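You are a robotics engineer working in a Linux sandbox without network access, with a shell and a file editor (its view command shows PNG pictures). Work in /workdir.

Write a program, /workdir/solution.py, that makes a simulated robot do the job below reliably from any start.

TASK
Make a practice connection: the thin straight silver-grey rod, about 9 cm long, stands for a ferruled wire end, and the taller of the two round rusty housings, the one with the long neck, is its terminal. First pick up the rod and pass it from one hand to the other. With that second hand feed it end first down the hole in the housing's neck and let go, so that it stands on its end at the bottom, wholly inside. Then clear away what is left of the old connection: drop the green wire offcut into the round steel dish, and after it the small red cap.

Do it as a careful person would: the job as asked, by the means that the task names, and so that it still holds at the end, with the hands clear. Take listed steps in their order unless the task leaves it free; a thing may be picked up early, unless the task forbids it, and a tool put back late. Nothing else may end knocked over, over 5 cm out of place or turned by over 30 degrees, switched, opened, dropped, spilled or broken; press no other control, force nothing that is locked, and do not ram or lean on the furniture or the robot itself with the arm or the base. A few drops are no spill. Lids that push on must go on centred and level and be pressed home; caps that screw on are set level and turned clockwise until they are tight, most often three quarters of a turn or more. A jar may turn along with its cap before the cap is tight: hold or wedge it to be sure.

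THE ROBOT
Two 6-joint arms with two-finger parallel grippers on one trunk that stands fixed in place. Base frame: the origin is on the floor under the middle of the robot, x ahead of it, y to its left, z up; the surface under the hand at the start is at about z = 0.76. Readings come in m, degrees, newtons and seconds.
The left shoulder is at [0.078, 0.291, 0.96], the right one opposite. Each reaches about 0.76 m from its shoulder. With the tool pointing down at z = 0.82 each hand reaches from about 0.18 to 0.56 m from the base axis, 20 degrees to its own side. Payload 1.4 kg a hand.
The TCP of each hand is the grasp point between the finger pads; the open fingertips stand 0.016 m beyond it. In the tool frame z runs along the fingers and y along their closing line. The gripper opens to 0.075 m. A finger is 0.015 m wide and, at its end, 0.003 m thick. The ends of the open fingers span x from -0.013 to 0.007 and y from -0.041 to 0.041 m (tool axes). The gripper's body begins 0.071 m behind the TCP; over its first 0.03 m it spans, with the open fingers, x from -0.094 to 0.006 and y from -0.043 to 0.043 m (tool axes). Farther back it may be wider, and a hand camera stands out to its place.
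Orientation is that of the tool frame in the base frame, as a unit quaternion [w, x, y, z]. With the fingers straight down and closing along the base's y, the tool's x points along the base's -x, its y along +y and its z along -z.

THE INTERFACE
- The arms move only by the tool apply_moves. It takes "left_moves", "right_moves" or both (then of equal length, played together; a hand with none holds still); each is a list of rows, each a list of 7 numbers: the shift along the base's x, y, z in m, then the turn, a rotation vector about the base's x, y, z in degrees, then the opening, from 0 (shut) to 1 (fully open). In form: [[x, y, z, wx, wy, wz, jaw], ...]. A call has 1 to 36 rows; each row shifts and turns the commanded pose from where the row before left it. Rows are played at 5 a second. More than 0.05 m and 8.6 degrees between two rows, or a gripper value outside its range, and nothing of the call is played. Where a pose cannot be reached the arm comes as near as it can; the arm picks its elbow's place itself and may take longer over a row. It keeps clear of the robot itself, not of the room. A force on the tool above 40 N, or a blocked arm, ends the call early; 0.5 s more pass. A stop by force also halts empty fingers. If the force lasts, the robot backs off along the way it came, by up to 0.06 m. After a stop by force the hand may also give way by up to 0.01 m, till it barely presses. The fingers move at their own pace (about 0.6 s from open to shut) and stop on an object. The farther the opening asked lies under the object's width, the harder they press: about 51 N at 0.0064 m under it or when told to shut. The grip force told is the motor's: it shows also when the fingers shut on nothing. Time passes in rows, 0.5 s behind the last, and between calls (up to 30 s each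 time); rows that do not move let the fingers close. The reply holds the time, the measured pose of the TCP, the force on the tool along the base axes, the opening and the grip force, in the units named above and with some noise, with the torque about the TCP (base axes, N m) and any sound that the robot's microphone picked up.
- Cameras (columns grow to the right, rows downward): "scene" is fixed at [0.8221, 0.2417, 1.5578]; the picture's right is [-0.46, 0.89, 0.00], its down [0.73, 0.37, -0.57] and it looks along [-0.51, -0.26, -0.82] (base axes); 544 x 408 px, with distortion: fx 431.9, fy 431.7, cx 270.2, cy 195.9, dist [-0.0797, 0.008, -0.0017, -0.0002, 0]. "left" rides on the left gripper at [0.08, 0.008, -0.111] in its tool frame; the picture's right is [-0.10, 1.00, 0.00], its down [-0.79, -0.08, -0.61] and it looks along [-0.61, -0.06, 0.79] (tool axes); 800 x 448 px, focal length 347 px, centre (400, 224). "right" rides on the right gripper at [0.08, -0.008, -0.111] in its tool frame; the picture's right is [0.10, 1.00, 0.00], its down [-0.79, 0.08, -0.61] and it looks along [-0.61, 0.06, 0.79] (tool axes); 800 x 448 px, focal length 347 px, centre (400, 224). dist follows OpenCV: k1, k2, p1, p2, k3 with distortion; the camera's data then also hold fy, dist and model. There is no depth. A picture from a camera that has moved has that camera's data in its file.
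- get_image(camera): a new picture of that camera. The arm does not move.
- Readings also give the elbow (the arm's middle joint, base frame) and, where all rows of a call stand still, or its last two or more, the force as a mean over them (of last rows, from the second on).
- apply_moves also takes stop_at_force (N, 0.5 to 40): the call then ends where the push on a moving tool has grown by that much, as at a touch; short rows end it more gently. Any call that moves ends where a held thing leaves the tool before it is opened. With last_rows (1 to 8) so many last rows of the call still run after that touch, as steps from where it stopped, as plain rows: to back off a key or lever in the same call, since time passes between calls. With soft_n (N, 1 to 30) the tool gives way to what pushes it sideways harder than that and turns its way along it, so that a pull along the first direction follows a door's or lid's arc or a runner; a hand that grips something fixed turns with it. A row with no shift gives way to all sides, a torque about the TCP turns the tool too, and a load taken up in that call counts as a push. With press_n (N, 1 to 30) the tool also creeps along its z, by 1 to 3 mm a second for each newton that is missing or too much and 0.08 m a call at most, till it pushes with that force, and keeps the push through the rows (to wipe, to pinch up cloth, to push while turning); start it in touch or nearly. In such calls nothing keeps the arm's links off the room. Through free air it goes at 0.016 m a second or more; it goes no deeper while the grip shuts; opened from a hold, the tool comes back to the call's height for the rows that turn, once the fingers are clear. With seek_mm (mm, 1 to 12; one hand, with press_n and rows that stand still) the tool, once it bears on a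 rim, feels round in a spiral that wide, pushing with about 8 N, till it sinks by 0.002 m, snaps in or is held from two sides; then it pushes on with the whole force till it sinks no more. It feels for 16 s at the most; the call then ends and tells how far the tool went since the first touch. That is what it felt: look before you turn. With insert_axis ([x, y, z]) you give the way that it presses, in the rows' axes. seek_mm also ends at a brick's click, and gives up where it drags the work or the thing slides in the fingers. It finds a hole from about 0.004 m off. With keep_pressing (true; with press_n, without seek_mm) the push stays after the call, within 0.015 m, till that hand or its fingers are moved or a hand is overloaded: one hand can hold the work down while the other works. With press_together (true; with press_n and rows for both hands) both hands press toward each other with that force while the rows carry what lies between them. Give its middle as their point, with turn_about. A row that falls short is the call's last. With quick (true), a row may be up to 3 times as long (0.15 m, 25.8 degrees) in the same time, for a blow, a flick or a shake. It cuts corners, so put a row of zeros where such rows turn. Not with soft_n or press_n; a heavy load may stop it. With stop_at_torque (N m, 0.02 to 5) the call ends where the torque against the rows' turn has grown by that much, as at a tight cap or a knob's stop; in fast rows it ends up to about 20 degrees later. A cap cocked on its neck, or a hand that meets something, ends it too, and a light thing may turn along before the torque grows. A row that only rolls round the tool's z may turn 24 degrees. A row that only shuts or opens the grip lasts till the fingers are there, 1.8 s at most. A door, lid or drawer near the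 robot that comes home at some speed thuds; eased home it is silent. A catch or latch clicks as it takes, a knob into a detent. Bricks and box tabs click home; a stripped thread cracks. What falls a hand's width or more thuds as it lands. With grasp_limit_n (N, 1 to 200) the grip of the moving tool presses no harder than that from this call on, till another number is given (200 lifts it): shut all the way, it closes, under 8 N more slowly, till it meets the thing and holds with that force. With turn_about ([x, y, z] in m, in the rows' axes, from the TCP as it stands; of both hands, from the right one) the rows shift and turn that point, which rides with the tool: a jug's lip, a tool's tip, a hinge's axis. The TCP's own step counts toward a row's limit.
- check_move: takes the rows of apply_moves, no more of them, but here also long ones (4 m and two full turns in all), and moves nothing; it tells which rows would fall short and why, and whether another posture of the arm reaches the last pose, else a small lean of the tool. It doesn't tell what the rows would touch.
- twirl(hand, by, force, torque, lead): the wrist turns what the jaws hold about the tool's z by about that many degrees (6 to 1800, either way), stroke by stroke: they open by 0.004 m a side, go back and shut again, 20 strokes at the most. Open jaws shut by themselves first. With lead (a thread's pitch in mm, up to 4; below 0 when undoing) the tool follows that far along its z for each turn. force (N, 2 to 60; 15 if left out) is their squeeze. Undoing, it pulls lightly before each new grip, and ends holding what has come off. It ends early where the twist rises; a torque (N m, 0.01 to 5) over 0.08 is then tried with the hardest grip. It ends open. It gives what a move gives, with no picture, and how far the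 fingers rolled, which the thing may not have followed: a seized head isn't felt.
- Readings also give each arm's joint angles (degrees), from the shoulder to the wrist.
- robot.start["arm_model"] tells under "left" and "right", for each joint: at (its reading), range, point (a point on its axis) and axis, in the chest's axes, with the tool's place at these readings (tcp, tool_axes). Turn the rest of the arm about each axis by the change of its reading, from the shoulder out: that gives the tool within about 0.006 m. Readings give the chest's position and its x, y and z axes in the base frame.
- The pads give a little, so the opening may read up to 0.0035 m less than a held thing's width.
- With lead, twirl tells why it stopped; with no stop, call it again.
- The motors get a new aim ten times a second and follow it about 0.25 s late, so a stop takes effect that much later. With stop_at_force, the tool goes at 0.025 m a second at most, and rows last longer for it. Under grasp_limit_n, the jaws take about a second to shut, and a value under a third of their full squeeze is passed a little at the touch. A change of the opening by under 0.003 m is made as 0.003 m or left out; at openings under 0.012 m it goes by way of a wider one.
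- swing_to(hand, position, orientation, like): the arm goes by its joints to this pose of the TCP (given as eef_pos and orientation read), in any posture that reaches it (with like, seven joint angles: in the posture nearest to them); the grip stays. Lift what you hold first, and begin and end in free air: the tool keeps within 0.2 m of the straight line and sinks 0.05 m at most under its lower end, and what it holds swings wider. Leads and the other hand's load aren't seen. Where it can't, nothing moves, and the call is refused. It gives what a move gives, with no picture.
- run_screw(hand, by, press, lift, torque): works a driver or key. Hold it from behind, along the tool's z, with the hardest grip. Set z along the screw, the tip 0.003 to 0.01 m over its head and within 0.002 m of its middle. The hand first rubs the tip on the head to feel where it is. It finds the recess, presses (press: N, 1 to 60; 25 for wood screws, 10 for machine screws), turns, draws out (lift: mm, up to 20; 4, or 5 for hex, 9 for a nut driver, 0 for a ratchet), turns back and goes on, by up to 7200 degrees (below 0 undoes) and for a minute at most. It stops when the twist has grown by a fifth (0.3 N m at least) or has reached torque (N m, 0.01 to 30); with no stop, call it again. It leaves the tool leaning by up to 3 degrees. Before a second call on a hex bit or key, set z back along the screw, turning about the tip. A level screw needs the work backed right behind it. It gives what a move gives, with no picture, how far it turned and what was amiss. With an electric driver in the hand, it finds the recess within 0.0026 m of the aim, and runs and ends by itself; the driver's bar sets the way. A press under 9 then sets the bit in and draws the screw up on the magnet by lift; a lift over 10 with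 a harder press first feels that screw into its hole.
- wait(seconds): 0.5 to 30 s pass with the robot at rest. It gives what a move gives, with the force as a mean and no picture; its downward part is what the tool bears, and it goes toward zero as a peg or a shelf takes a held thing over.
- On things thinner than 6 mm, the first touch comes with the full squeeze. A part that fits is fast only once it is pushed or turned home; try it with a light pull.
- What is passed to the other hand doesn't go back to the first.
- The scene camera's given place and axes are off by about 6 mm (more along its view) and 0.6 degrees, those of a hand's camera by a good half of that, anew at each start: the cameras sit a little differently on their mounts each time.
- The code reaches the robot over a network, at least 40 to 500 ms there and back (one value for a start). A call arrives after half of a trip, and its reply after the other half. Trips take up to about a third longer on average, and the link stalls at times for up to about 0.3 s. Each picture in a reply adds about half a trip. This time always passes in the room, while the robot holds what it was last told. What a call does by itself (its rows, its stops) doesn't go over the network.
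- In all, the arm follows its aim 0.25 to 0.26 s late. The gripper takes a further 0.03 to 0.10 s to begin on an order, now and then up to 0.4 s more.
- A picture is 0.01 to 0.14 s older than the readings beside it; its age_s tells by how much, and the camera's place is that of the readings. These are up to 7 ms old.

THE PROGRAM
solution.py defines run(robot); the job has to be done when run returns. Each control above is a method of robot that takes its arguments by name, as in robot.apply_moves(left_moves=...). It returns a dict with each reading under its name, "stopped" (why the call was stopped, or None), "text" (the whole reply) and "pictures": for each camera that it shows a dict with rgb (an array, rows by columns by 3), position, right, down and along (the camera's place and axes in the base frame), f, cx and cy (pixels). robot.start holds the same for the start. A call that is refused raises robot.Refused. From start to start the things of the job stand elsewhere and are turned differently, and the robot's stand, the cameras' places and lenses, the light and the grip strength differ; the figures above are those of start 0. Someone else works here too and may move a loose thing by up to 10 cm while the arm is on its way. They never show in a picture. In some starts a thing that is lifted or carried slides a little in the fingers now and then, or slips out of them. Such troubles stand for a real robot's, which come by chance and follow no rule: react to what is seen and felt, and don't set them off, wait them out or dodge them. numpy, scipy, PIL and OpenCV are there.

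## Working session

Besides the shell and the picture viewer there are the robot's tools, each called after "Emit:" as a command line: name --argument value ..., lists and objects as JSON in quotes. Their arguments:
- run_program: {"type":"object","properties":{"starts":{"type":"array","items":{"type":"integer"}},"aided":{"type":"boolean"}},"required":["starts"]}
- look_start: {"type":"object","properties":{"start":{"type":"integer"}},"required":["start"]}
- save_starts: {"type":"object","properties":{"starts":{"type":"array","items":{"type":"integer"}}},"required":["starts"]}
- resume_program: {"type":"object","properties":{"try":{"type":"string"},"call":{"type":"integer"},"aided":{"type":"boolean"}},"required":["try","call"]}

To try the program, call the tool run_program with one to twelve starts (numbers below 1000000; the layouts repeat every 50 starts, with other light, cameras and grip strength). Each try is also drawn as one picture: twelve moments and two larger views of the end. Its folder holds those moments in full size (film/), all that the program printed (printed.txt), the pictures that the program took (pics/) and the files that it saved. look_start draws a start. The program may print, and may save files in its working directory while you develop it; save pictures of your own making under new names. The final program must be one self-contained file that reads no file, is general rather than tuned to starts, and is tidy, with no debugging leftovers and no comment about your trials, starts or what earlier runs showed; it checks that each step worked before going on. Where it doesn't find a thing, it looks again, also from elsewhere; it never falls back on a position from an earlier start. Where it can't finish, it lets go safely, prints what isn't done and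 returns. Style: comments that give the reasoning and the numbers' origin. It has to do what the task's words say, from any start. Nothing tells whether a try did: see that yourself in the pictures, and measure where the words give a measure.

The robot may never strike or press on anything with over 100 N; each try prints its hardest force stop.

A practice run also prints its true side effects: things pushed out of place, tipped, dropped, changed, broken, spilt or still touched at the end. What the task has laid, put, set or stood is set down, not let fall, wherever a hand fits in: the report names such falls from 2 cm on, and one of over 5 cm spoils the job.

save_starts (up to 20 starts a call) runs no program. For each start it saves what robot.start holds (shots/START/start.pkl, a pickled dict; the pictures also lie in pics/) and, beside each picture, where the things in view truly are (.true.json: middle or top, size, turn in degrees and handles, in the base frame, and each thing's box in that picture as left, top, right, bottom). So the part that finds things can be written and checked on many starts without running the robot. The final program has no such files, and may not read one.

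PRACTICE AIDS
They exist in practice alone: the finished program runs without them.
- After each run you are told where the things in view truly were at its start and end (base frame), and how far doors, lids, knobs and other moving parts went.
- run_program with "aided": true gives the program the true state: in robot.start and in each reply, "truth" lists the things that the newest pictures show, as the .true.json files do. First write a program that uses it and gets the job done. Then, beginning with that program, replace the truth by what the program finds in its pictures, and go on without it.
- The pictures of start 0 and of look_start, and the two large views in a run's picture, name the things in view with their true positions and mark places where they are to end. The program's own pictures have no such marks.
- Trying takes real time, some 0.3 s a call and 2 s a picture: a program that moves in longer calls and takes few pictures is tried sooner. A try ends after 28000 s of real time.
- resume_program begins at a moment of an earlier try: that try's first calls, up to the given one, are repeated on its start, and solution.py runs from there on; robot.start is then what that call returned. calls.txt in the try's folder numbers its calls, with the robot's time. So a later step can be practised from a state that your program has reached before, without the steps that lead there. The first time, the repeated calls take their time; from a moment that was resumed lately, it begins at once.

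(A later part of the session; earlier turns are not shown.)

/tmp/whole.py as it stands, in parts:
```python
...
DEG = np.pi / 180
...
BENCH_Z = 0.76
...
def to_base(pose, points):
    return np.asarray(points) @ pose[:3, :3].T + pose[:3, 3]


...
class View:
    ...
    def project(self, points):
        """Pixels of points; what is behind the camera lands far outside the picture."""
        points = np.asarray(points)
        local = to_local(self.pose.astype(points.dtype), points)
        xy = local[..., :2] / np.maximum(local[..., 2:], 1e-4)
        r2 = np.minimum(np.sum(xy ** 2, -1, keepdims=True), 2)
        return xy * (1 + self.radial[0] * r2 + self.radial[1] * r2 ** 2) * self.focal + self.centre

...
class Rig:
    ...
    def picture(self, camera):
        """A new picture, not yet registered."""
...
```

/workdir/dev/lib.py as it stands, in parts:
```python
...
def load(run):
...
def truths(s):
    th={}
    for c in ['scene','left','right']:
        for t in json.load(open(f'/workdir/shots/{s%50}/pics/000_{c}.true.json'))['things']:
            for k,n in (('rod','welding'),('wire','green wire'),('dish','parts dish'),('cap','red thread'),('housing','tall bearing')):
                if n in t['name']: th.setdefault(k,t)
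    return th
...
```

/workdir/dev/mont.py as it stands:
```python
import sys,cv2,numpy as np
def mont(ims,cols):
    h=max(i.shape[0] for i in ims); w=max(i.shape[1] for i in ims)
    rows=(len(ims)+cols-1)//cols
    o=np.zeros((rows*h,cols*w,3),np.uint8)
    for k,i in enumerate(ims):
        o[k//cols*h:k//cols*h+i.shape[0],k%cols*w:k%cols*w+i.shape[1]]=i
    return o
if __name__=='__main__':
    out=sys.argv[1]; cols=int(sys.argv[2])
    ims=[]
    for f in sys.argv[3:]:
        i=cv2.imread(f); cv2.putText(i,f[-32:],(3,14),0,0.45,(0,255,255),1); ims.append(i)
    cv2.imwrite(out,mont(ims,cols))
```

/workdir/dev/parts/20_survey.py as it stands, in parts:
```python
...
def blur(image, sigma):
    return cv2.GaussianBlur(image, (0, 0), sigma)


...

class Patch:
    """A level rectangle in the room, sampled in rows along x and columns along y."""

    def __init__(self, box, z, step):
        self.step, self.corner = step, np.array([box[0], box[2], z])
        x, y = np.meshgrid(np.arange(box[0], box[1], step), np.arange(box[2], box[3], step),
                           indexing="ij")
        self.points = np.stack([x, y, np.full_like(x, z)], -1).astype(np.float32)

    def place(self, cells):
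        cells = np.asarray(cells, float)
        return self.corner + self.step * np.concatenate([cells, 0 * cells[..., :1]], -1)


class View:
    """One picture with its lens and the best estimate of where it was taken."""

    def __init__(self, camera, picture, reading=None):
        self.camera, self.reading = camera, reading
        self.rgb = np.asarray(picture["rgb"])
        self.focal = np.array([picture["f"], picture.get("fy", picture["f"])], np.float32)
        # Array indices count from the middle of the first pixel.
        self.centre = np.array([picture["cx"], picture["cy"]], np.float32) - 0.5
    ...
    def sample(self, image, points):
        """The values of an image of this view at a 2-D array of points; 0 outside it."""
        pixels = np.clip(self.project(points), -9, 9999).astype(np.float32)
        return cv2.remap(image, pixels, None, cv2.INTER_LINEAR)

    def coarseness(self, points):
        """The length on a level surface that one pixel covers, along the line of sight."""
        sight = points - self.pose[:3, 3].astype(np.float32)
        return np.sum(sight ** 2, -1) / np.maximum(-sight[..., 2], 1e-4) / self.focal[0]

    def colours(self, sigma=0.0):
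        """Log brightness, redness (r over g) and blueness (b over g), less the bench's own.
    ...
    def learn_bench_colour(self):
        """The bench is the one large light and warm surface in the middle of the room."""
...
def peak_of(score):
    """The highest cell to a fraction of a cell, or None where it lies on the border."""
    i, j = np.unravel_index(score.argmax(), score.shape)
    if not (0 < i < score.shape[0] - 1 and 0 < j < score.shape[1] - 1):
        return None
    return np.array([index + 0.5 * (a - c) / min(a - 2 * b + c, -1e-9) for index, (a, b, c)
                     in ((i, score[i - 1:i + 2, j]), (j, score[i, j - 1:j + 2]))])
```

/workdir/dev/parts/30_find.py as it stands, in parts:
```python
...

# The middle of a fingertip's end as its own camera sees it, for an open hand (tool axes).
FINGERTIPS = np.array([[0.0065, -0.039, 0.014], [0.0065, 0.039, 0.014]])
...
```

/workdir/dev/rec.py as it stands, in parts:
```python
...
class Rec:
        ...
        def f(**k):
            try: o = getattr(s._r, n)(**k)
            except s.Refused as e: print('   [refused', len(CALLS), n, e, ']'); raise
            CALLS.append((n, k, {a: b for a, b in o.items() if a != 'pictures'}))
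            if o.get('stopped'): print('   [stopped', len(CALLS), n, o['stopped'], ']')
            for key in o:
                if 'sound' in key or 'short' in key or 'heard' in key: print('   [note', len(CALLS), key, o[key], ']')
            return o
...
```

View /workdir/view/a.png

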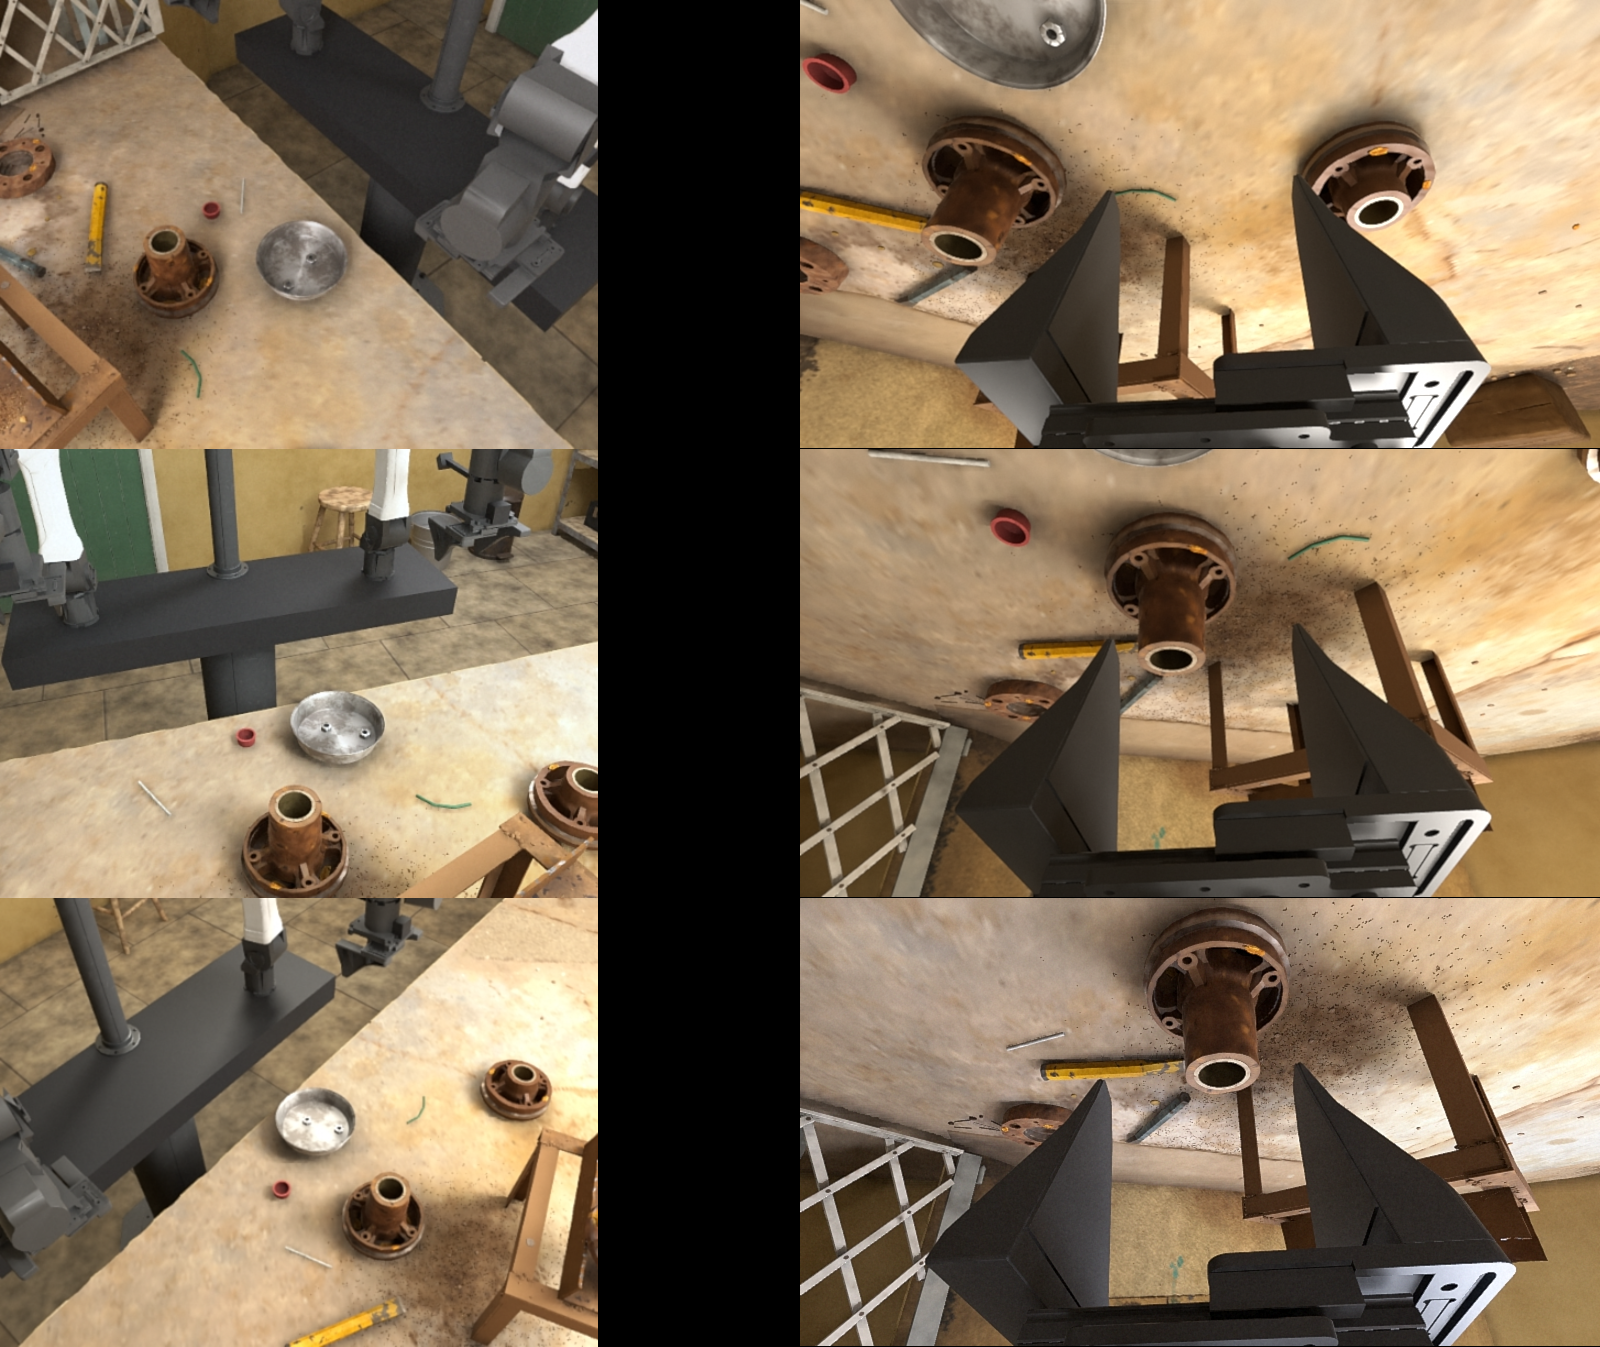

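```bash
cd /workdir; python3 - <<'E'
p='dev/parts/20_survey.py'; s=open(p).read()
old=s[s.index('class Patch:'):s.index('class View:')]
new='''class Patch:
    """A rectangle at height z in a frame, sampled in rows along x and columns along y."""

    def __init__(self, box, z, step, frame=np.eye(4)):
        self.step, self.frame, self.corner = step, frame, np.array([box[0], box[2], z])
        shape = round((box[1] - box[0]) / step), round((box[3] - box[2]) / step)
        self.points = self.place(np.moveaxis(np.indices(shape), 0, -1)).astype(np.float32)

    def place(self, cells):
        cells = np.asarray(cells, float)
        local = self.corner + self.step * np.concatenate([cells, 0 * cells[..., :1]], -1)
        return to_base(self.frame, local)


def around(point, reach):
    return point[0] - reach, point[0] + reach, point[1] - reach, point[1] + reach


'''
s=s.replace(old,new)
s=s.replace('''    def coarseness(self, points):''','''    def shows(self, points):
        return self.sample(np.ones(self.rgb.shape[:2], np.float32), points) > 0.99

    def coarseness(self, points):''')
open(p,'w').write(s)

p='dev/parts/30_find.py'; s=open(p).read()
s=s.replace('''# The middle of a fingertip's end''','''# Sizes of the parts, measured in rectified pictures of them.
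ROD_LENGTH, ROD_RADIUS, WIRE_RADIUS = 0.085, 0.002, 0.0025
CAP_RADIUS, CAP_HEIGHT = 0.016, 0.016
DISH_RADIUS, DISH_RIM_Z, DISH_FLOOR_Z = 0.074, 0.802, 0.774
HOLE_RADIUS, NECK_RADIUS, FLANGE_RADIUS, MOUTH_Z = 0.0195, 0.032, 0.069, 0.878
# Where things are looked for: as far as either hand gets.
WORK_AREA = (0.22, 0.76, -0.48, 0.48)
# The middle of a fingertip's end''')
s+='''

def ring_votes(image, patch, inner, outer, contrast):
    """For each cell, the share of directions in which the image rises from inner to outer."""
    votes, count = np.zeros_like(image), 32
    for angle in np.arange(count) * 2 * np.pi / count:
        near, far = (cv2.warpAffine(image, np.array([[1, 0, r * np.cos(angle)], [0, 1, r * np.sin(angle)]]),
                                    image.shape[::-1], borderValue=np.nan)
                     for r in (inner / patch.step, outer / patch.step))
        votes += np.nan_to_num(np.tanh((far - near) / contrast)) / count
    return votes


def rectified(view, patch):
    """Brightness, redness and blueness on a patch; not a number where it is out of view."""
    values = view.sample(view.colours(0.5), patch.points)
    values[~view.shows(patch.points)] = np.nan
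    return cv2.split(values)


def best_place(score, patch, least):
    peak = peak_of(score)
    find_note.append(score.max())
    return None if peak is None or score.max() < least else patch.place(peak)


def find_mouth(views, box=WORK_AREA):
    """The tall housing's mouth: a dark disc in a light bush, in a ring of rust.

    The short housing looks alike, but at this height its views do not agree.
    """
    patch = Patch(box, MOUTH_Z, 0.001 if box is not WORK_AREA else 0.0015)
    scores = []
    for view in views:
        light, red, blue = rectified(view, patch)
        hole = ring_votes(light, patch, HOLE_RADIUS - 0.002, HOLE_RADIUS + 0.002, 0.5)
        rust = ring_votes(red - blue, patch, HOLE_RADIUS + 0.002, NECK_RADIUS - 0.004, 0.15)
        scores.append(np.maximum(0.75 * hole + 0.25 * rust, 0) ** 2)
    return best_place(np.sqrt(np.sum(scores, axis=0)), patch, 0.45)


def find_dish(views, box=WORK_AREA):
    """The middle of the dish's rim: grey steel inside it, warm bench outside."""
    patch = Patch(box, DISH_RIM_Z, 0.002)
    scores = []
    for view in views:
        light, red, blue = rectified(view, patch)
        rim = ring_votes(red - blue, patch, DISH_RADIUS - 0.004, DISH_RADIUS + 0.004, 0.15)
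        body = ring_votes(red - blue, patch, DISH_RADIUS / 2, DISH_RADIUS + 0.015, 0.15)
        scores.append(np.maximum(np.minimum(rim, body), 0) ** 2)
    return best_place(np.sqrt(np.sum(scores, axis=0)), patch, 0.35)


def blobs(mask, patch):
    """The connected parts of a mask, largest first, each as its points in the room."""
    count, labels, stats, _ = cv2.connectedComponentsWithStats(mask.astype(np.uint8))
    order = 1 + np.argsort(-stats[1:, cv2.CC_STAT_AREA])
    return [patch.points[labels == label].astype(float) for label in order[:8]]


def find_cap(view, box=WORK_AREA, floor=BENCH_Z):
    """The middle of the cap. It is crimson: as red as rust, but without its lack of blue."""
    patch = Patch(box, floor + CAP_HEIGHT / 2, 0.001)
    light, red, blue = rectified(view, patch)
    crimson = (red + blue > 0.42) & (red > 0.25) & (blue > -0.12)
    for points in blobs(cv2.morphologyEx(crimson.astype(np.uint8), cv2.MORPH_OPEN, np.ones((2, 2))), patch):
        # The outline of a round thing is centred on its middle, whatever shines or is dark in it.
        outline = cv2.convexHull((1000 * points[:, :2]).astype(np.float32))
        moments = cv2.moments(outline)
        share = moments["m00"] / (np.pi * (1000 * CAP_RADIUS) ** 2)
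        find_note.append(share)
        if 0.5 < share < 2.8 and len(points) > 0.4 * moments["m00"]:
            return np.array([moments["m10"] / moments["m00"] / 1000,
                             moments["m01"] / moments["m00"] / 1000, points[0, 2]])
    return None


def find_wire(view, box=WORK_AREA, floor=BENCH_Z):
    """Points along the wire, the one thing that has more green than both red and blue."""
    patch = Patch(box, floor + WIRE_RADIUS, 0.001)
    light, red, blue = rectified(view, patch)
    green = (-red - np.maximum(blue, 0) > 0.17) & (light > -2.2)
    for points in blobs(cv2.morphologyEx(green.astype(np.uint8), cv2.MORPH_CLOSE, np.ones((5, 5))), patch):
        spread = points - points.mean(0)
        along = spread @ np.linalg.svd(spread, full_matrices=False)[2][0]
        find_note.append((np.ptp(along), len(points)))
        # It spans 8 cm and is a few millimetres thick.
        if 0.055 < np.ptp(along) < 0.11 and 120 < len(points) < 1000:
            return np.array([points[abs(along - s) < 0.004].mean(0)
                             for s in np.linspace(along.min(), along.max(), 17)])
    return None


def rod_ridge(view, points, gap):
    """How far each sample stands out as steel from those gap rows to both its sides (0 to 1)."""
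    light, red, blue = cv2.split(cv2.blur(view.sample(view.colours(), points), (3, 1)))
    shown = view.shows(points)
    rises = [np.where(shown & np.roll(shown, side, 0),
                      (blue - red) - np.roll(blue - red, side, 0) + 0.4 * abs(light - np.roll(light, side, 0)), 0)
             for side in (-gap, gap)]
    return np.minimum(*rises)
'''
open(p,'w').write(s)
E
cat > /tmp/c.py <<'E'
import sys,time; sys.path.insert(0,'/workdir/dev'); from lib import *
find_note=[]
def err(p,t): return 'None' if p is None else '%5.1f %5.1f'%tuple((p[:2]-t['centre'][:2])*1e3)
def last():
    o=list(find_note); find_note.clear(); return np.round(o[-1],2) if o else ''
for s in range(40):
    d=pickle.load(open(f'/workdir/shots/{s}/start.pkl','rb')); T=truths(s)
    v=View('scene',d['pictures']['scene']); v.learn_bench_colour(); t=time.time()
    o=[f'{s:2d}']
    o+=['mouth',err(find_mouth([v]),T['housing']),last()]
    o+=['| dish',err(find_dish([v]),T['dish']),last()]
    o+=['| cap',err(find_cap(v),T['cap']),last()]
    w=find_wire(v); o+=['| wire',err(None if w is None else w.mean(0),T['wire']),last()]
    print(*o,'%.1fs'%(time.time()-t))
E
python3 /tmp/c.py
```

```text
Traceback (most recent call last):
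  File "/tmp/c.py", line 10, in <module>
    o+=['mouth',err(find_mouth([v]),T['housing']),last()]
                    ~~~~~~~~~~^^^^^
  File "/tmp/whole.py", line 531, in find_mouth
    return best_place(np.sqrt(np.sum(scores, axis=0)), patch, 0.45)
  File "/tmp/whole.py", line 515, in best_place
    find_note.append(score.max())
    ^^^^^^^^^
NameError: name 'find_note' is not defined. Did you mean: 'find_mouth'?
```

```bash
cd /workdir; echo "find_note=[]" >> dev/lib.py; sed -i '/^find_note=\[\]/d' /tmp/c.py; python3 /tmp/c.py
```

```text
 0 mouth   2.6 -11.2 0.94 | dish   2.8 -13.1 0.79 | cap   1.7 -14.3 1.07 | wire   0.9 -15.8 [  0.08 408.  ] 0.4s
 1 mouth  11.9   2.3 0.94 | dish  15.4   2.8 0.8 | cap  15.2   2.1 1.06 | wire   6.9   1.7 [  0.08 349.  ] 0.3s
 2 mouth  -1.3  -8.3 0.96 | dish   1.7 -11.6 0.72 | cap  -1.0  -7.6 1.05 | wire   3.1  -7.7 [  0.08 365.  ] 0.3s
 3 mouth   2.3  -2.3 0.97 | dish   2.1  -2.2 0.74 | cap   2.6  -3.3 1.03 | wire   0.8   3.4 [  0.08 414.  ] 0.3s
 4 mouth   7.5   5.9 0.91 | dish  14.7   7.7 0.51 | cap   9.7   8.3 1.15 | wire  14.1   8.0 [  0.07 372.  ] 0.3s
 5 mouth  -3.0  -4.3 0.95 | dish  -3.4  -5.6 0.68 | cap  -6.6  -5.6 1.11 | wire  -9.2  -5.2 [  0.08 385.  ] 0.3s
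 6 mouth  11.8   2.2 0.95 | dish  15.1   3.2 0.71 | cap  10.5   3.8 0.97 | wire   8.6   3.5 [  0.07 269.  ] 0.3s
 7 mouth  -1.8 -15.6 0.93 | dish   1.4 -19.0 0.68 | cap  -2.4 -17.3 0.94 | wire None [0.01 9.  ] 0.3s
 8 mouth  -1.7  -1.9 0.97 | dish   0.5  -3.8 0.79 | cap  -1.5   1.5 1.01 | wire   4.9  -5.0 [  0.07 266.  ] 0.3s
 9 mouth -12.8   6.7 0.95 | dish -12.2   7.1 0.77 | cap -14.3   9.5 1.18 | wire  -8.7   3.6 [  0.08 440.  ] 0.3s
10 mouth   5.5  -3.3 0.91 | dish  10.7  -4.3 0.62 | cap   0.7  -2.9 0.68 | wire  11.0  -6.2 [  0.08 419.  ] 0.3s
11 mouth   1.5  -2.7 0.94 | dish   2.5  -3.8 0.77 | cap   3.1  -2.8 0.93 | wire None [ 0.03 83.  ] 0.3s
12 mouth   4.6   0.7 0.95 | dish   8.2   0.1 0.76 | cap   5.9   1.3 1.0 | wire   1.2   3.7 [  0.08 336.  ] 0.3s
13 mouth   1.1   0.0 0.96 | dish   2.1   1.2 0.75 | cap   1.1  -0.6 1.09 | wire  -3.9   1.2 [  0.08 427.  ] 0.3s
14 mouth  14.7   7.5 0.95 | dish  18.4   6.5 0.63 | cap  15.5   8.7 1.03 | wire  19.3  12.2 [  0.07 283.  ] 0.3s
15 mouth   0.9  -8.6 0.94 | dish   1.8  -9.0 0.71 | cap  -1.4 -10.1 1.19 | wire  -2.4  -6.0 [  0.08 393.  ] 0.3s
16 mouth  -0.0   1.3 0.96 | dish   5.6   1.3 0.59 | cap   1.8   3.5 1.11 | wire  -1.4   4.0 [  0.08 406.  ] 0.3s
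17 mouth  -1.7   6.0 0.95 | dish  -3.5   6.5 0.68 | cap  -3.5   6.0 1.19 | wire  -1.3  11.8 [  0.08 453.  ] 0.3s
18 mouth  -5.4  -0.4 0.95 | dish  -4.0   3.5 0.67 | cap  -7.5   0.5 1.06 | wire  -5.4   2.4 [  0.08 366.  ] 0.3s
19 mouth  27.7 434.6 0.91 | dish  -9.5   0.6 0.66 | cap -10.9  -4.7 1.05 | wire None [0. 1.] 0.3s
20 mouth   8.2  -0.2 0.95 | dish  13.9  -1.6 0.75 | cap  13.5   0.2 1.13 | wire   5.3   0.0 [  0.08 420.  ] 0.3s
21 mouth   5.8   6.5 0.95 | dish  11.7   5.3 0.65 | cap   8.1   7.3 1.04 | wire   4.6   8.8 [  0.08 380.  ] 0.3s
22 mouth   2.8 -15.6 0.89 | dish   5.3 -14.7 0.65 | cap   2.6 -18.7 1.01 | wire   7.9 -11.9 [  0.07 264.  ] 0.3s
23 mouth   3.7   6.7 0.94 | dish   2.0   6.1 0.68 | cap   2.1   7.4 1.03 | wire   5.5  12.2 [  0.07 237.  ] 0.3s
24 mouth  -5.3   9.0 0.96 | dish  -1.9   9.6 0.82 | cap  -5.6  13.0 0.99 | wire -16.5   3.8 [  0.06 304.  ] 0.3s
25 mouth   1.3  -0.8 0.96 | dish   3.0  -2.3 0.76 | cap   1.7   1.1 0.96 | wire None [0. 1.] 0.3s
26 mouth  -7.8   5.5 0.95 | dish  -5.5   5.7 0.6 | cap  -8.1   5.3 1.09 | wire  -8.2  -0.6 [  0.08 373.  ] 0.3s
27 mouth  -1.1  -5.8 0.94 | dish  -4.8  -7.6 0.51 | cap  -2.9  -9.3 1.21 | wire   0.1   1.0 [  0.08 411.  ] 0.3s
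28 mouth  -3.1  -0.2 0.95 | dish  -2.0  -2.0 0.67 | cap  -6.0  -2.6 0.91 | wire  -3.5   3.8 [  0.08 417.  ] 0.3s
29 mouth   2.9  -7.6 0.96 | dish   4.9 -12.0 0.83 | cap   5.3  -9.2 1.0 | wire   4.7 -11.4 [  0.08 411.  ] 0.3s
30 mouth   3.8   6.7 0.93 | dish   6.6   8.0 0.75 | cap   3.6   8.8 1.06 | wire  -4.5  10.6 [  0.06 307.  ] 0.3s
31 mouth   0.6   3.1 0.95 | dish   2.3   0.7 0.84 | cap   2.0   4.3 0.96 | wire  -3.2   5.8 [  0.08 364.  ] 0.3s
32 mouth -11.1   0.2 0.95 | dish -13.4  -0.3 0.67 | cap -15.1  -0.1 1.0 | wire -16.1  -3.1 [  0.08 367.  ] 0.3s
33 mouth  58.7 404.0 0.96 | dish  -2.6  -6.5 0.65 | cap  -4.9  -7.7 1.02 | wire   0.4  -0.5 [  0.08 369.  ] 0.3s
34 mouth -16.4   1.4 0.95 | dish -16.0   3.6 0.52 | cap -19.7   2.7 1.07 | wire None [0. 1.] 0.3s
35 mouth  13.8   2.7 0.96 | dish  17.2   7.5 0.55 | cap  11.7   5.5 1.21 | wire  21.9   8.4 [  0.08 455.  ] 0.3s
36 mouth   4.4  -1.0 0.95 | dish   7.4  -4.8 0.66 | cap   6.4  -2.5 1.15 | wire None [  0.05 252.  ] 0.3s
37 mouth  17.7   8.5 0.91 | dish  20.1   9.2 0.64 | cap  19.3   8.1 1.26 | wire  21.8   5.8 [  0.08 388.  ] 0.3s
38 mouth   2.5  -5.6 0.96 | dish   5.2  -7.4 0.66 | cap   1.5  -4.1 1.13 | wire   0.5 -12.9 [  0.08 392.  ] 0.3s
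39 mouth   4.2   4.0 0.93 | dish   8.6   5.1 0.67 | cap   4.6   6.1 0.98 | wire   0.3   5.9 [  0.07 282.  ] 0.3s
```

```bash
cd /workdir; cat > /tmp/a.py <<'E'
import sys,time; sys.path.insert(0,'/workdir/dev'); from lib import *
ims=[]
for s in (7,11,19,25,34,36,24,30):
    d=pickle.load(open(f'/workdir/shots/{s}/start.pkl','rb')); T=truths(s)
    v=View('scene',d['pictures']['scene']); v.learn_bench_colour()
    P=Patch(around(T['wire']['centre'],.09),.7625,.001)
    l,r,b=rectified(v,P); g=np.nan_to_num(-r-np.maximum(b,0))
    ims.append(np.vstack([v.sample(bgr(v),P.points),cv2.cvtColor(np.clip(128+400*g,0,255).astype(np.uint8),8),cv2.cvtColor(((g>.17)*255).astype(np.uint8),8)]))
    print(s,v.bench_colour,g.max())
cv2.imwrite('view/a.png',mont(ims,8))
E
python3 /tmp/a.py
```

```text
7 [ 5.102  0.14  -0.248] 0.25164476
11 [ 5.021  0.119 -0.205] 0.26069278
19 [ 4.918  0.164 -0.223] 0.17003226
25 [ 5.203  0.153 -0.248] 0.175027
34 [ 4.994  0.146 -0.216] 0.26268977
36 [ 4.91   0.107 -0.157] 0.42670566
24 [ 5.009  0.126 -0.189] 0.36181408
30 [ 4.95   0.154 -0.176] 0.32691318
```

View /workdir/view/a.png

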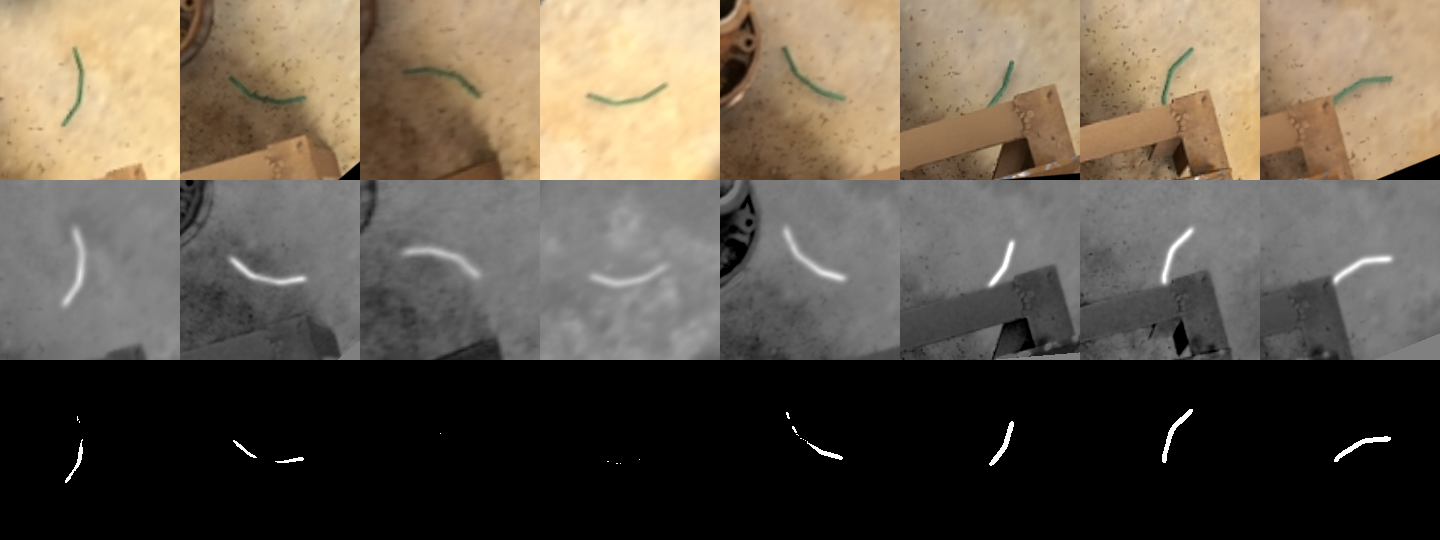

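```bash
cd /workdir; python3 - <<'E'
p='dev/parts/30_find.py'; s=open(p).read()
s=s[:s.index('def find_wire(')]+'''def find_wire(view, box=WORK_AREA, floor=BENCH_Z, least=0.06):
    """Points along the wire, the one thin thing that has more green than both red and blue."""
    patch = Patch(box, floor + WIRE_RADIUS, 0.001)
    light, red, blue = rectified(view, patch)
    green = np.nan_to_num(-red - np.maximum(blue, 0)) * (light > -2.2)
    rise = cv2.morphologyEx(blur(green, 1.0), cv2.MORPH_TOPHAT, np.ones((17, 17)))
    # From afar the wire is two pixels wide and its colour is diluted.
    for contrast in (0.3, 0.18, 0.1):
        for points in blobs((rise > contrast) & (green > contrast / 4), patch):
            spread = points - points.mean(0)
            along = spread @ np.linalg.svd(spread, full_matrices=False)[2][0]
            # It spans 8 cm, unless partly hidden, and is 2 to 10 mm wide in the picture.
            span = np.ptp(along)
            if least < span < 0.105 and 2 < len(points) / (1000 * span) < 10:
                find_note.append((span, len(points), contrast, green.max()))
                return np.array([points[abs(along - s) < 0.003].mean(0)
                                 for s in np.linspace(along.min(), along.max(), 17)])
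    return None


def steel_ridge(colours, gap):
    """How far each cell stands out as steel from the cells gap rows to both its sides.

    Steel is greyer than the bench, and lighter or darker as the light falls on it.
    """
    light, red, blue = cv2.split(cv2.blur(colours, (5, 1)))
    sides = [(blue - red) - np.roll(blue - red, side, 0) + 0.4 * abs(light - np.roll(light, side, 0))
             for side in (-gap, gap)]
    return np.nan_to_num(np.minimum(*sides))


def find_rod(view, patch, length=ROD_LENGTH, hidden=None):
    """Both ends of what shows of a rod in the patch's plane, at least about length long."""
    colours = np.dstack(rectified(view, patch))
    if hidden is not None:
        colours[hidden] = np.nan
    colours = np.nan_to_num(colours, nan=-1e3)

    def strip(middle, angle, half_length, half_width):
        """Colours round a line through a cell, which runs along the middle row."""
        way = np.array([np.cos(angle), np.sin(angle)])
        across = np.array([-way[1], way[0]])
        warp = np.column_stack([way, across, middle - half_length * way - half_width * across])[::-1]
        values = cv2.warpAffine(colours, warp, (2 * half_length + 1, 2 * half_width + 1),
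                                flags=cv2.INTER_LINEAR | cv2.WARP_INVERSE_MAP, borderValue=(-1e3,) * 3)
        return values, way, across

    def ridge_of(values):
        seen = cv2.erode((values[..., 0] > -9).astype(np.uint8), np.ones((2 * gap + 1, 5)))
        return steel_ridge(np.maximum(values, -9), gap) * seen

    gap, cells = round(0.006 / patch.step), round(length / patch.step)
    centre = np.array(colours.shape[:2]) / 2
    reach, found = int(np.linalg.norm(centre)), []
    for angle in np.arange(0, 180, 3) * DEG:
        values, way, across = strip(centre, angle, reach, reach)
        share = cv2.blur(np.clip(ridge_of(values) / 0.12, -0.3, 1), (cells, 1))
        row, column = np.unravel_index(share.argmax(), share.shape)
        found.append((share.max(), angle, centre + (column - reach) * way + (row - reach) * across))
    for share, angle, middle in sorted(found, key=lambda f: -f[0])[:12]:
        if share < 0.6:
            break
        half = round(0.1 / patch.step)
        offsets = np.arange(-half, half + 1)
        for _ in range(3):
            values, way, across = strip(middle, angle, half, 2 * gap)
            ridge = np.maximum(ridge_of(values)[gap + 1:3 * gap], 0)
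            strength = cv2.blur(ridge, (1, 3))[gap // 2:gap + gap // 2].max(0)
            # The rod is the stretch that gathers the most strength beyond 40 % of its usual one.
            usual = np.median(strength[abs(offsets) < cells / 2])
            gathered = np.cumsum(np.minimum(strength, 0.8 * usual) - 0.4 * usual)
            first, last = gathered[:half].argmin(), half + gathered[half:].argmax()
            weights = np.maximum(ridge[:, first + 1:last] - 0.3 * usual, 0)
            drift = np.arange(1 - gap, gap) @ weights / (weights.sum(0) + 1e-9)
            slope, shift = np.polyfit(offsets[first + 1:last], drift, 1, w=np.sqrt(weights.sum(0)) + 1e-9)
            ends = np.array([middle + s * way + (shift + slope * s) * across
                             for s in offsets[[first, last]] + 0.5])
            middle, angle = ends.mean(0), angle + np.arctan(slope)
        span = np.linalg.norm(ends[1] - ends[0]) * patch.step
        find_note.append((share, usual, span))
        if length - 0.012 < span < ROD_LENGTH + 0.01:
            return patch.place(ends)
    return None
'''
open(p,'w').write(s)
E
cat > /tmp/c.py <<'E'
import sys,time; sys.path.insert(0,'/workdir/dev'); from lib import *
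def err(p,t): return 'None' if p is None else '%5.1f %5.1f'%tuple((p[:2]-t['centre'][:2])*1e3)
def last():
    o=list(find_note); find_note.clear(); return (len(o),np.round(o[-1],3)) if o else ''
for s in range(40):
    d=pickle.load(open(f'/workdir/shots/{s}/start.pkl','rb')); T=truths(s)
    v=View('scene',d['pictures']['scene']); v.learn_bench_colour(); t=time.time()
    o=[f'{s:2d}']
    w=find_wire(v,least=.04); o+=['| wire',err(None if w is None else w.mean(0),T['wire']),last()]
    w=find_rod(v,Patch(WORK_AREA,.762,.002)); o+=['| rod',err(None if w is None else w.mean(0),T['rod']),last()]
    if w is not None: d=w[1]-w[0]; o+=[round((np.arctan2(d[1],d[0])/DEG-T['rod']['yaw']+90)%180-90,1)]
    print(*o,'%.1fs'%(time.time()-t))
E
python3 /tmp/c.py
```

```text
 0 | wire   1.0 -16.0 (1, array([  0.075, 373.   ,   0.18 ,   0.345])) | rod   3.5 -14.9 (1, array([1.   , 0.117, 0.094])) -0.0 0.5s
 1 | wire   6.7   1.3 (1, array([  0.076, 374.   ,   0.18 ,   0.334])) | rod  16.0   1.4 (2, array([0.987, 0.121, 0.086])) 0.2 0.5s
 2 | wire   3.1  -7.3 (1, array([  0.075, 360.   ,   0.18 ,   0.311])) | rod   1.0  -8.0 (1, array([1.   , 0.126, 0.088])) 0.0 0.5s
 3 | wire   0.8   3.5 (1, array([  0.076, 383.   ,   0.18 ,   0.362])) | rod   4.5  -2.9 (1, array([1.   , 0.126, 0.09 ])) 0.9 0.5s
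 4 | wire  14.5   8.0 (1, array([  0.071, 314.   ,   0.18 ,   0.312])) | rod   7.5   8.3 (4, array([0.985, 0.11 , 0.086])) -0.4 0.5s
 5 | wire  -9.3  -5.2 (1, array([  0.073, 352.   ,   0.18 ,   0.276])) | rod  -3.5  -6.0 (1, array([1.   , 0.22 , 0.084])) 0.3 0.5s
 6 | wire   8.6   3.5 (1, array([  0.073, 272.   ,   0.18 ,   0.264])) | rod  13.0   4.5 (2, array([0.993, 0.115, 0.086])) -0.6 0.5s
 7 | wire  -2.3 -13.6 (1, array([  0.077, 510.   ,   0.1  ,   0.252])) | rod 255.1 388.2 (1, array([1.   , 0.246, 0.09 ])) -36.6 0.5s
 8 | wire   6.5 -10.9 (1, array([  0.054, 172.   ,   0.18 ,   0.261])) | rod  -2.6   1.9 (1, array([0.999, 0.17 , 0.086])) -0.2 0.5s
 9 | wire  -8.4   3.7 (1, array([  0.074, 355.   ,   0.18 ,   0.329])) | rod -15.7   8.7 (1, array([1.   , 0.176, 0.086])) 0.2 0.5s
10 | wire  11.0  -5.9 (1, array([  0.076, 377.   ,   0.18 ,   0.327])) | rod   6.5  -2.3 (1, array([1.   , 0.15 , 0.088])) 0.4 0.5s
11 | wire   5.1  -4.3 (1, array([  0.075, 369.   ,   0.18 ,   0.261])) | rod   5.1  -2.5 (2, array([0.993, 0.113, 0.086])) 0.3 0.5s
12 | wire   1.3   3.9 (1, array([  0.075, 330.   ,   0.18 ,   0.327])) | rod   6.1   3.0 (1, array([1.   , 0.162, 0.09 ])) 0.1 0.5s
13 | wire  -4.8   0.3 (1, array([  0.072, 199.   ,   0.3  ,   0.425])) | rod   1.8  -1.0 (1, array([1.  , 0.14, 0.09])) 0.2 0.5s
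14 | wire  20.1  11.3 (1, array([  0.071, 258.   ,   0.18 ,   0.26 ])) | rod  15.8   8.1 (1, array([1.   , 0.14 , 0.088])) -0.5 0.5s
15 | wire  -2.5  -6.0 (1, array([  0.076, 391.   ,   0.18 ,   0.328])) | rod  -1.2 -14.6 (1, array([1.   , 0.152, 0.09 ])) -0.3 0.5s
16 | wire  -1.6   4.0 (1, array([  0.077, 390.   ,   0.18 ,   0.394])) | rod   0.2   3.9 (1, array([1.   , 0.152, 0.088])) -0.4 0.5s
17 | wire  -1.3  12.2 (1, array([  0.074, 199.   ,   0.3  ,   0.405])) | rod  -3.5   6.0 (2, array([0.994, 0.114, 0.09 ])) 0.2 0.5s
18 | wire  -5.3   2.7 (1, array([  0.076, 340.   ,   0.18 ,   0.307])) | rod  -9.7  -0.4 (1, array([0.992, 0.119, 0.088])) -1.3 0.5s
19 | wire -12.9  -7.4 (1, array([  0.078, 538.   ,   0.1  ,   0.17 ])) | rod None (12, array([0.809, 0.129, 0.126])) 0.5s
20 | wire  10.4   9.7 (1, array([  0.052, 123.   ,   0.3  ,   0.422])) | rod  10.5  -0.6 (1, array([0.995, 0.139, 0.086])) 0.6 0.5s
21 | wire   5.1   8.9 (1, array([  0.076, 387.   ,   0.18 ,   0.394])) | rod   7.9   8.0 (1, array([1.   , 0.147, 0.086])) 0.2 0.5s
22 | wire   7.0 -11.9 (1, array([  0.077, 599.   ,   0.1  ,   0.234])) | rod 294.4 281.4 (3, array([0.988, 0.19 , 0.094])) -52.9 0.5s
23 | wire   7.2  10.9 (1, array([  0.072, 285.   ,   0.18 ,   0.268])) | rod   0.8   6.7 (2, array([0.983, 0.101, 0.086])) -0.3 0.4s
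24 | wire -16.3   3.6 (1, array([  0.06 , 311.   ,   0.18 ,   0.362])) | rod  -6.4  13.6 (2, array([0.987, 0.151, 0.086])) -0.6 0.5s
25 | wire   9.7  -8.5 (1, array([  0.059, 263.   ,   0.1  ,   0.175])) | rod   0.6   0.9 (1, array([0.995, 0.134, 0.086])) -0.6 0.5s
26 | wire  -8.0  -0.5 (1, array([  0.077, 367.   ,   0.18 ,   0.324])) | rod  -7.4   5.6 (1, array([0.984, 0.107, 0.088])) 0.4 0.5s
27 | wire  -0.1   1.2 (1, array([  0.079, 425.   ,   0.18 ,   0.364])) | rod   0.2 -12.3 (1, array([1.   , 0.155, 0.092])) 0.3 0.5s
28 | wire  -3.4   3.8 (1, array([  0.077, 376.   ,   0.18 ,   0.389])) | rod  -2.4  -1.9 (1, array([0.996, 0.162, 0.086])) -0.8 0.5s
29 | wire   4.9 -11.5 (1, array([  0.074, 364.   ,   0.18 ,   0.339])) | rod   4.9  -4.3 (1, array([1.   , 0.179, 0.088])) 0.4 0.5s
30 | wire  -4.7  10.9 (1, array([  0.06 , 289.   ,   0.18 ,   0.327])) | rod   1.9  10.9 (1, array([0.983, 0.104, 0.09 ])) -0.4 0.5s
31 | wire  -3.4   5.8 (1, array([  0.074, 338.   ,   0.18 ,   0.328])) | rod   3.5   6.6 (2, array([0.997, 0.159, 0.086])) 0.6 0.5s
32 | wire -16.0  -3.5 (1, array([  0.074, 312.   ,   0.18 ,   0.294])) | rod -14.5  -2.7 (2, array([0.992, 0.119, 0.09 ])) 0.1 0.5s
33 | wire   0.9  -1.2 (1, array([  0.076, 389.   ,   0.18 ,   0.317])) | rod  -3.8  -9.2 (3, array([0.981, 0.107, 0.09 ])) 1.0 0.5s
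34 | wire -10.9  -0.0 (1, array([  0.078, 567.   ,   0.1  ,   0.263])) | rod -19.2   1.1 (1, array([1.   , 0.148, 0.088])) -0.3 0.5s
35 | wire  21.9   9.1 (1, array([  0.075, 214.   ,   0.3  ,   0.437])) | rod  11.3   1.4 (1, array([1.   , 0.169, 0.09 ])) -1.1 0.5s
36 | wire  -5.6  12.9 (1, array([  0.044, 129.   ,   0.3  ,   0.427])) | rod   7.7  -3.0 (1, array([0.996, 0.142, 0.088])) 0.9 0.5s
37 | wire  26.5  17.4 (1, array([  0.049, 118.   ,   0.3  ,   0.414])) | rod  20.0   7.8 (2, array([0.963, 0.094, 0.09 ])) -0.2 0.5s
38 | wire   1.0 -13.1 (1, array([  0.075, 381.   ,   0.18 ,   0.364])) | rod   0.7  -3.9 (3, array([1.   , 0.177, 0.086])) 0.7 0.5s
39 | wire  -0.2   4.9 (1, array([  0.073, 296.   ,   0.18 ,   0.261])) | rod   3.5   6.0 (1, array([0.998, 0.158, 0.084])) 0.0 0.5s
```

```bash
cd /workdir; sed -i 's/for contrast in (0.3, 0.18, 0.1):/for contrast in (0.1, 0.18, 0.3):/' dev/parts/30_find.py; cat > /tmp/a.py <<'E'
import sys,time; sys.path.insert(0,'/workdir/dev'); from lib import *
ims=[]
for s in (7,22,19):
    d=pickle.load(open(f'/workdir/shots/{s}/start.pkl','rb')); T=truths(s)
    v=View('scene',d['pictures']['scene']); v.learn_bench_colour()
    im=cv2.resize(bgr(v),None,fx=1.5,fy=1.5)
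    w=find_rod(v,Patch(WORK_AREA,.762,.002))
    if w is not None:
        for p in v.project(w): cv2.circle(im,tuple((p*1.5).astype(int)),4,(0,0,255),1)
    cv2.circle(im,tuple((v.project(np.array(T['rod']['centre']))*1.5).astype(int)),30,(0,255,0),1)
    ims.append(im)
cv2.imwrite('view/a.png',mont(ims,2))
E
python3 /tmp/a.py
```

```text
(no output)
```

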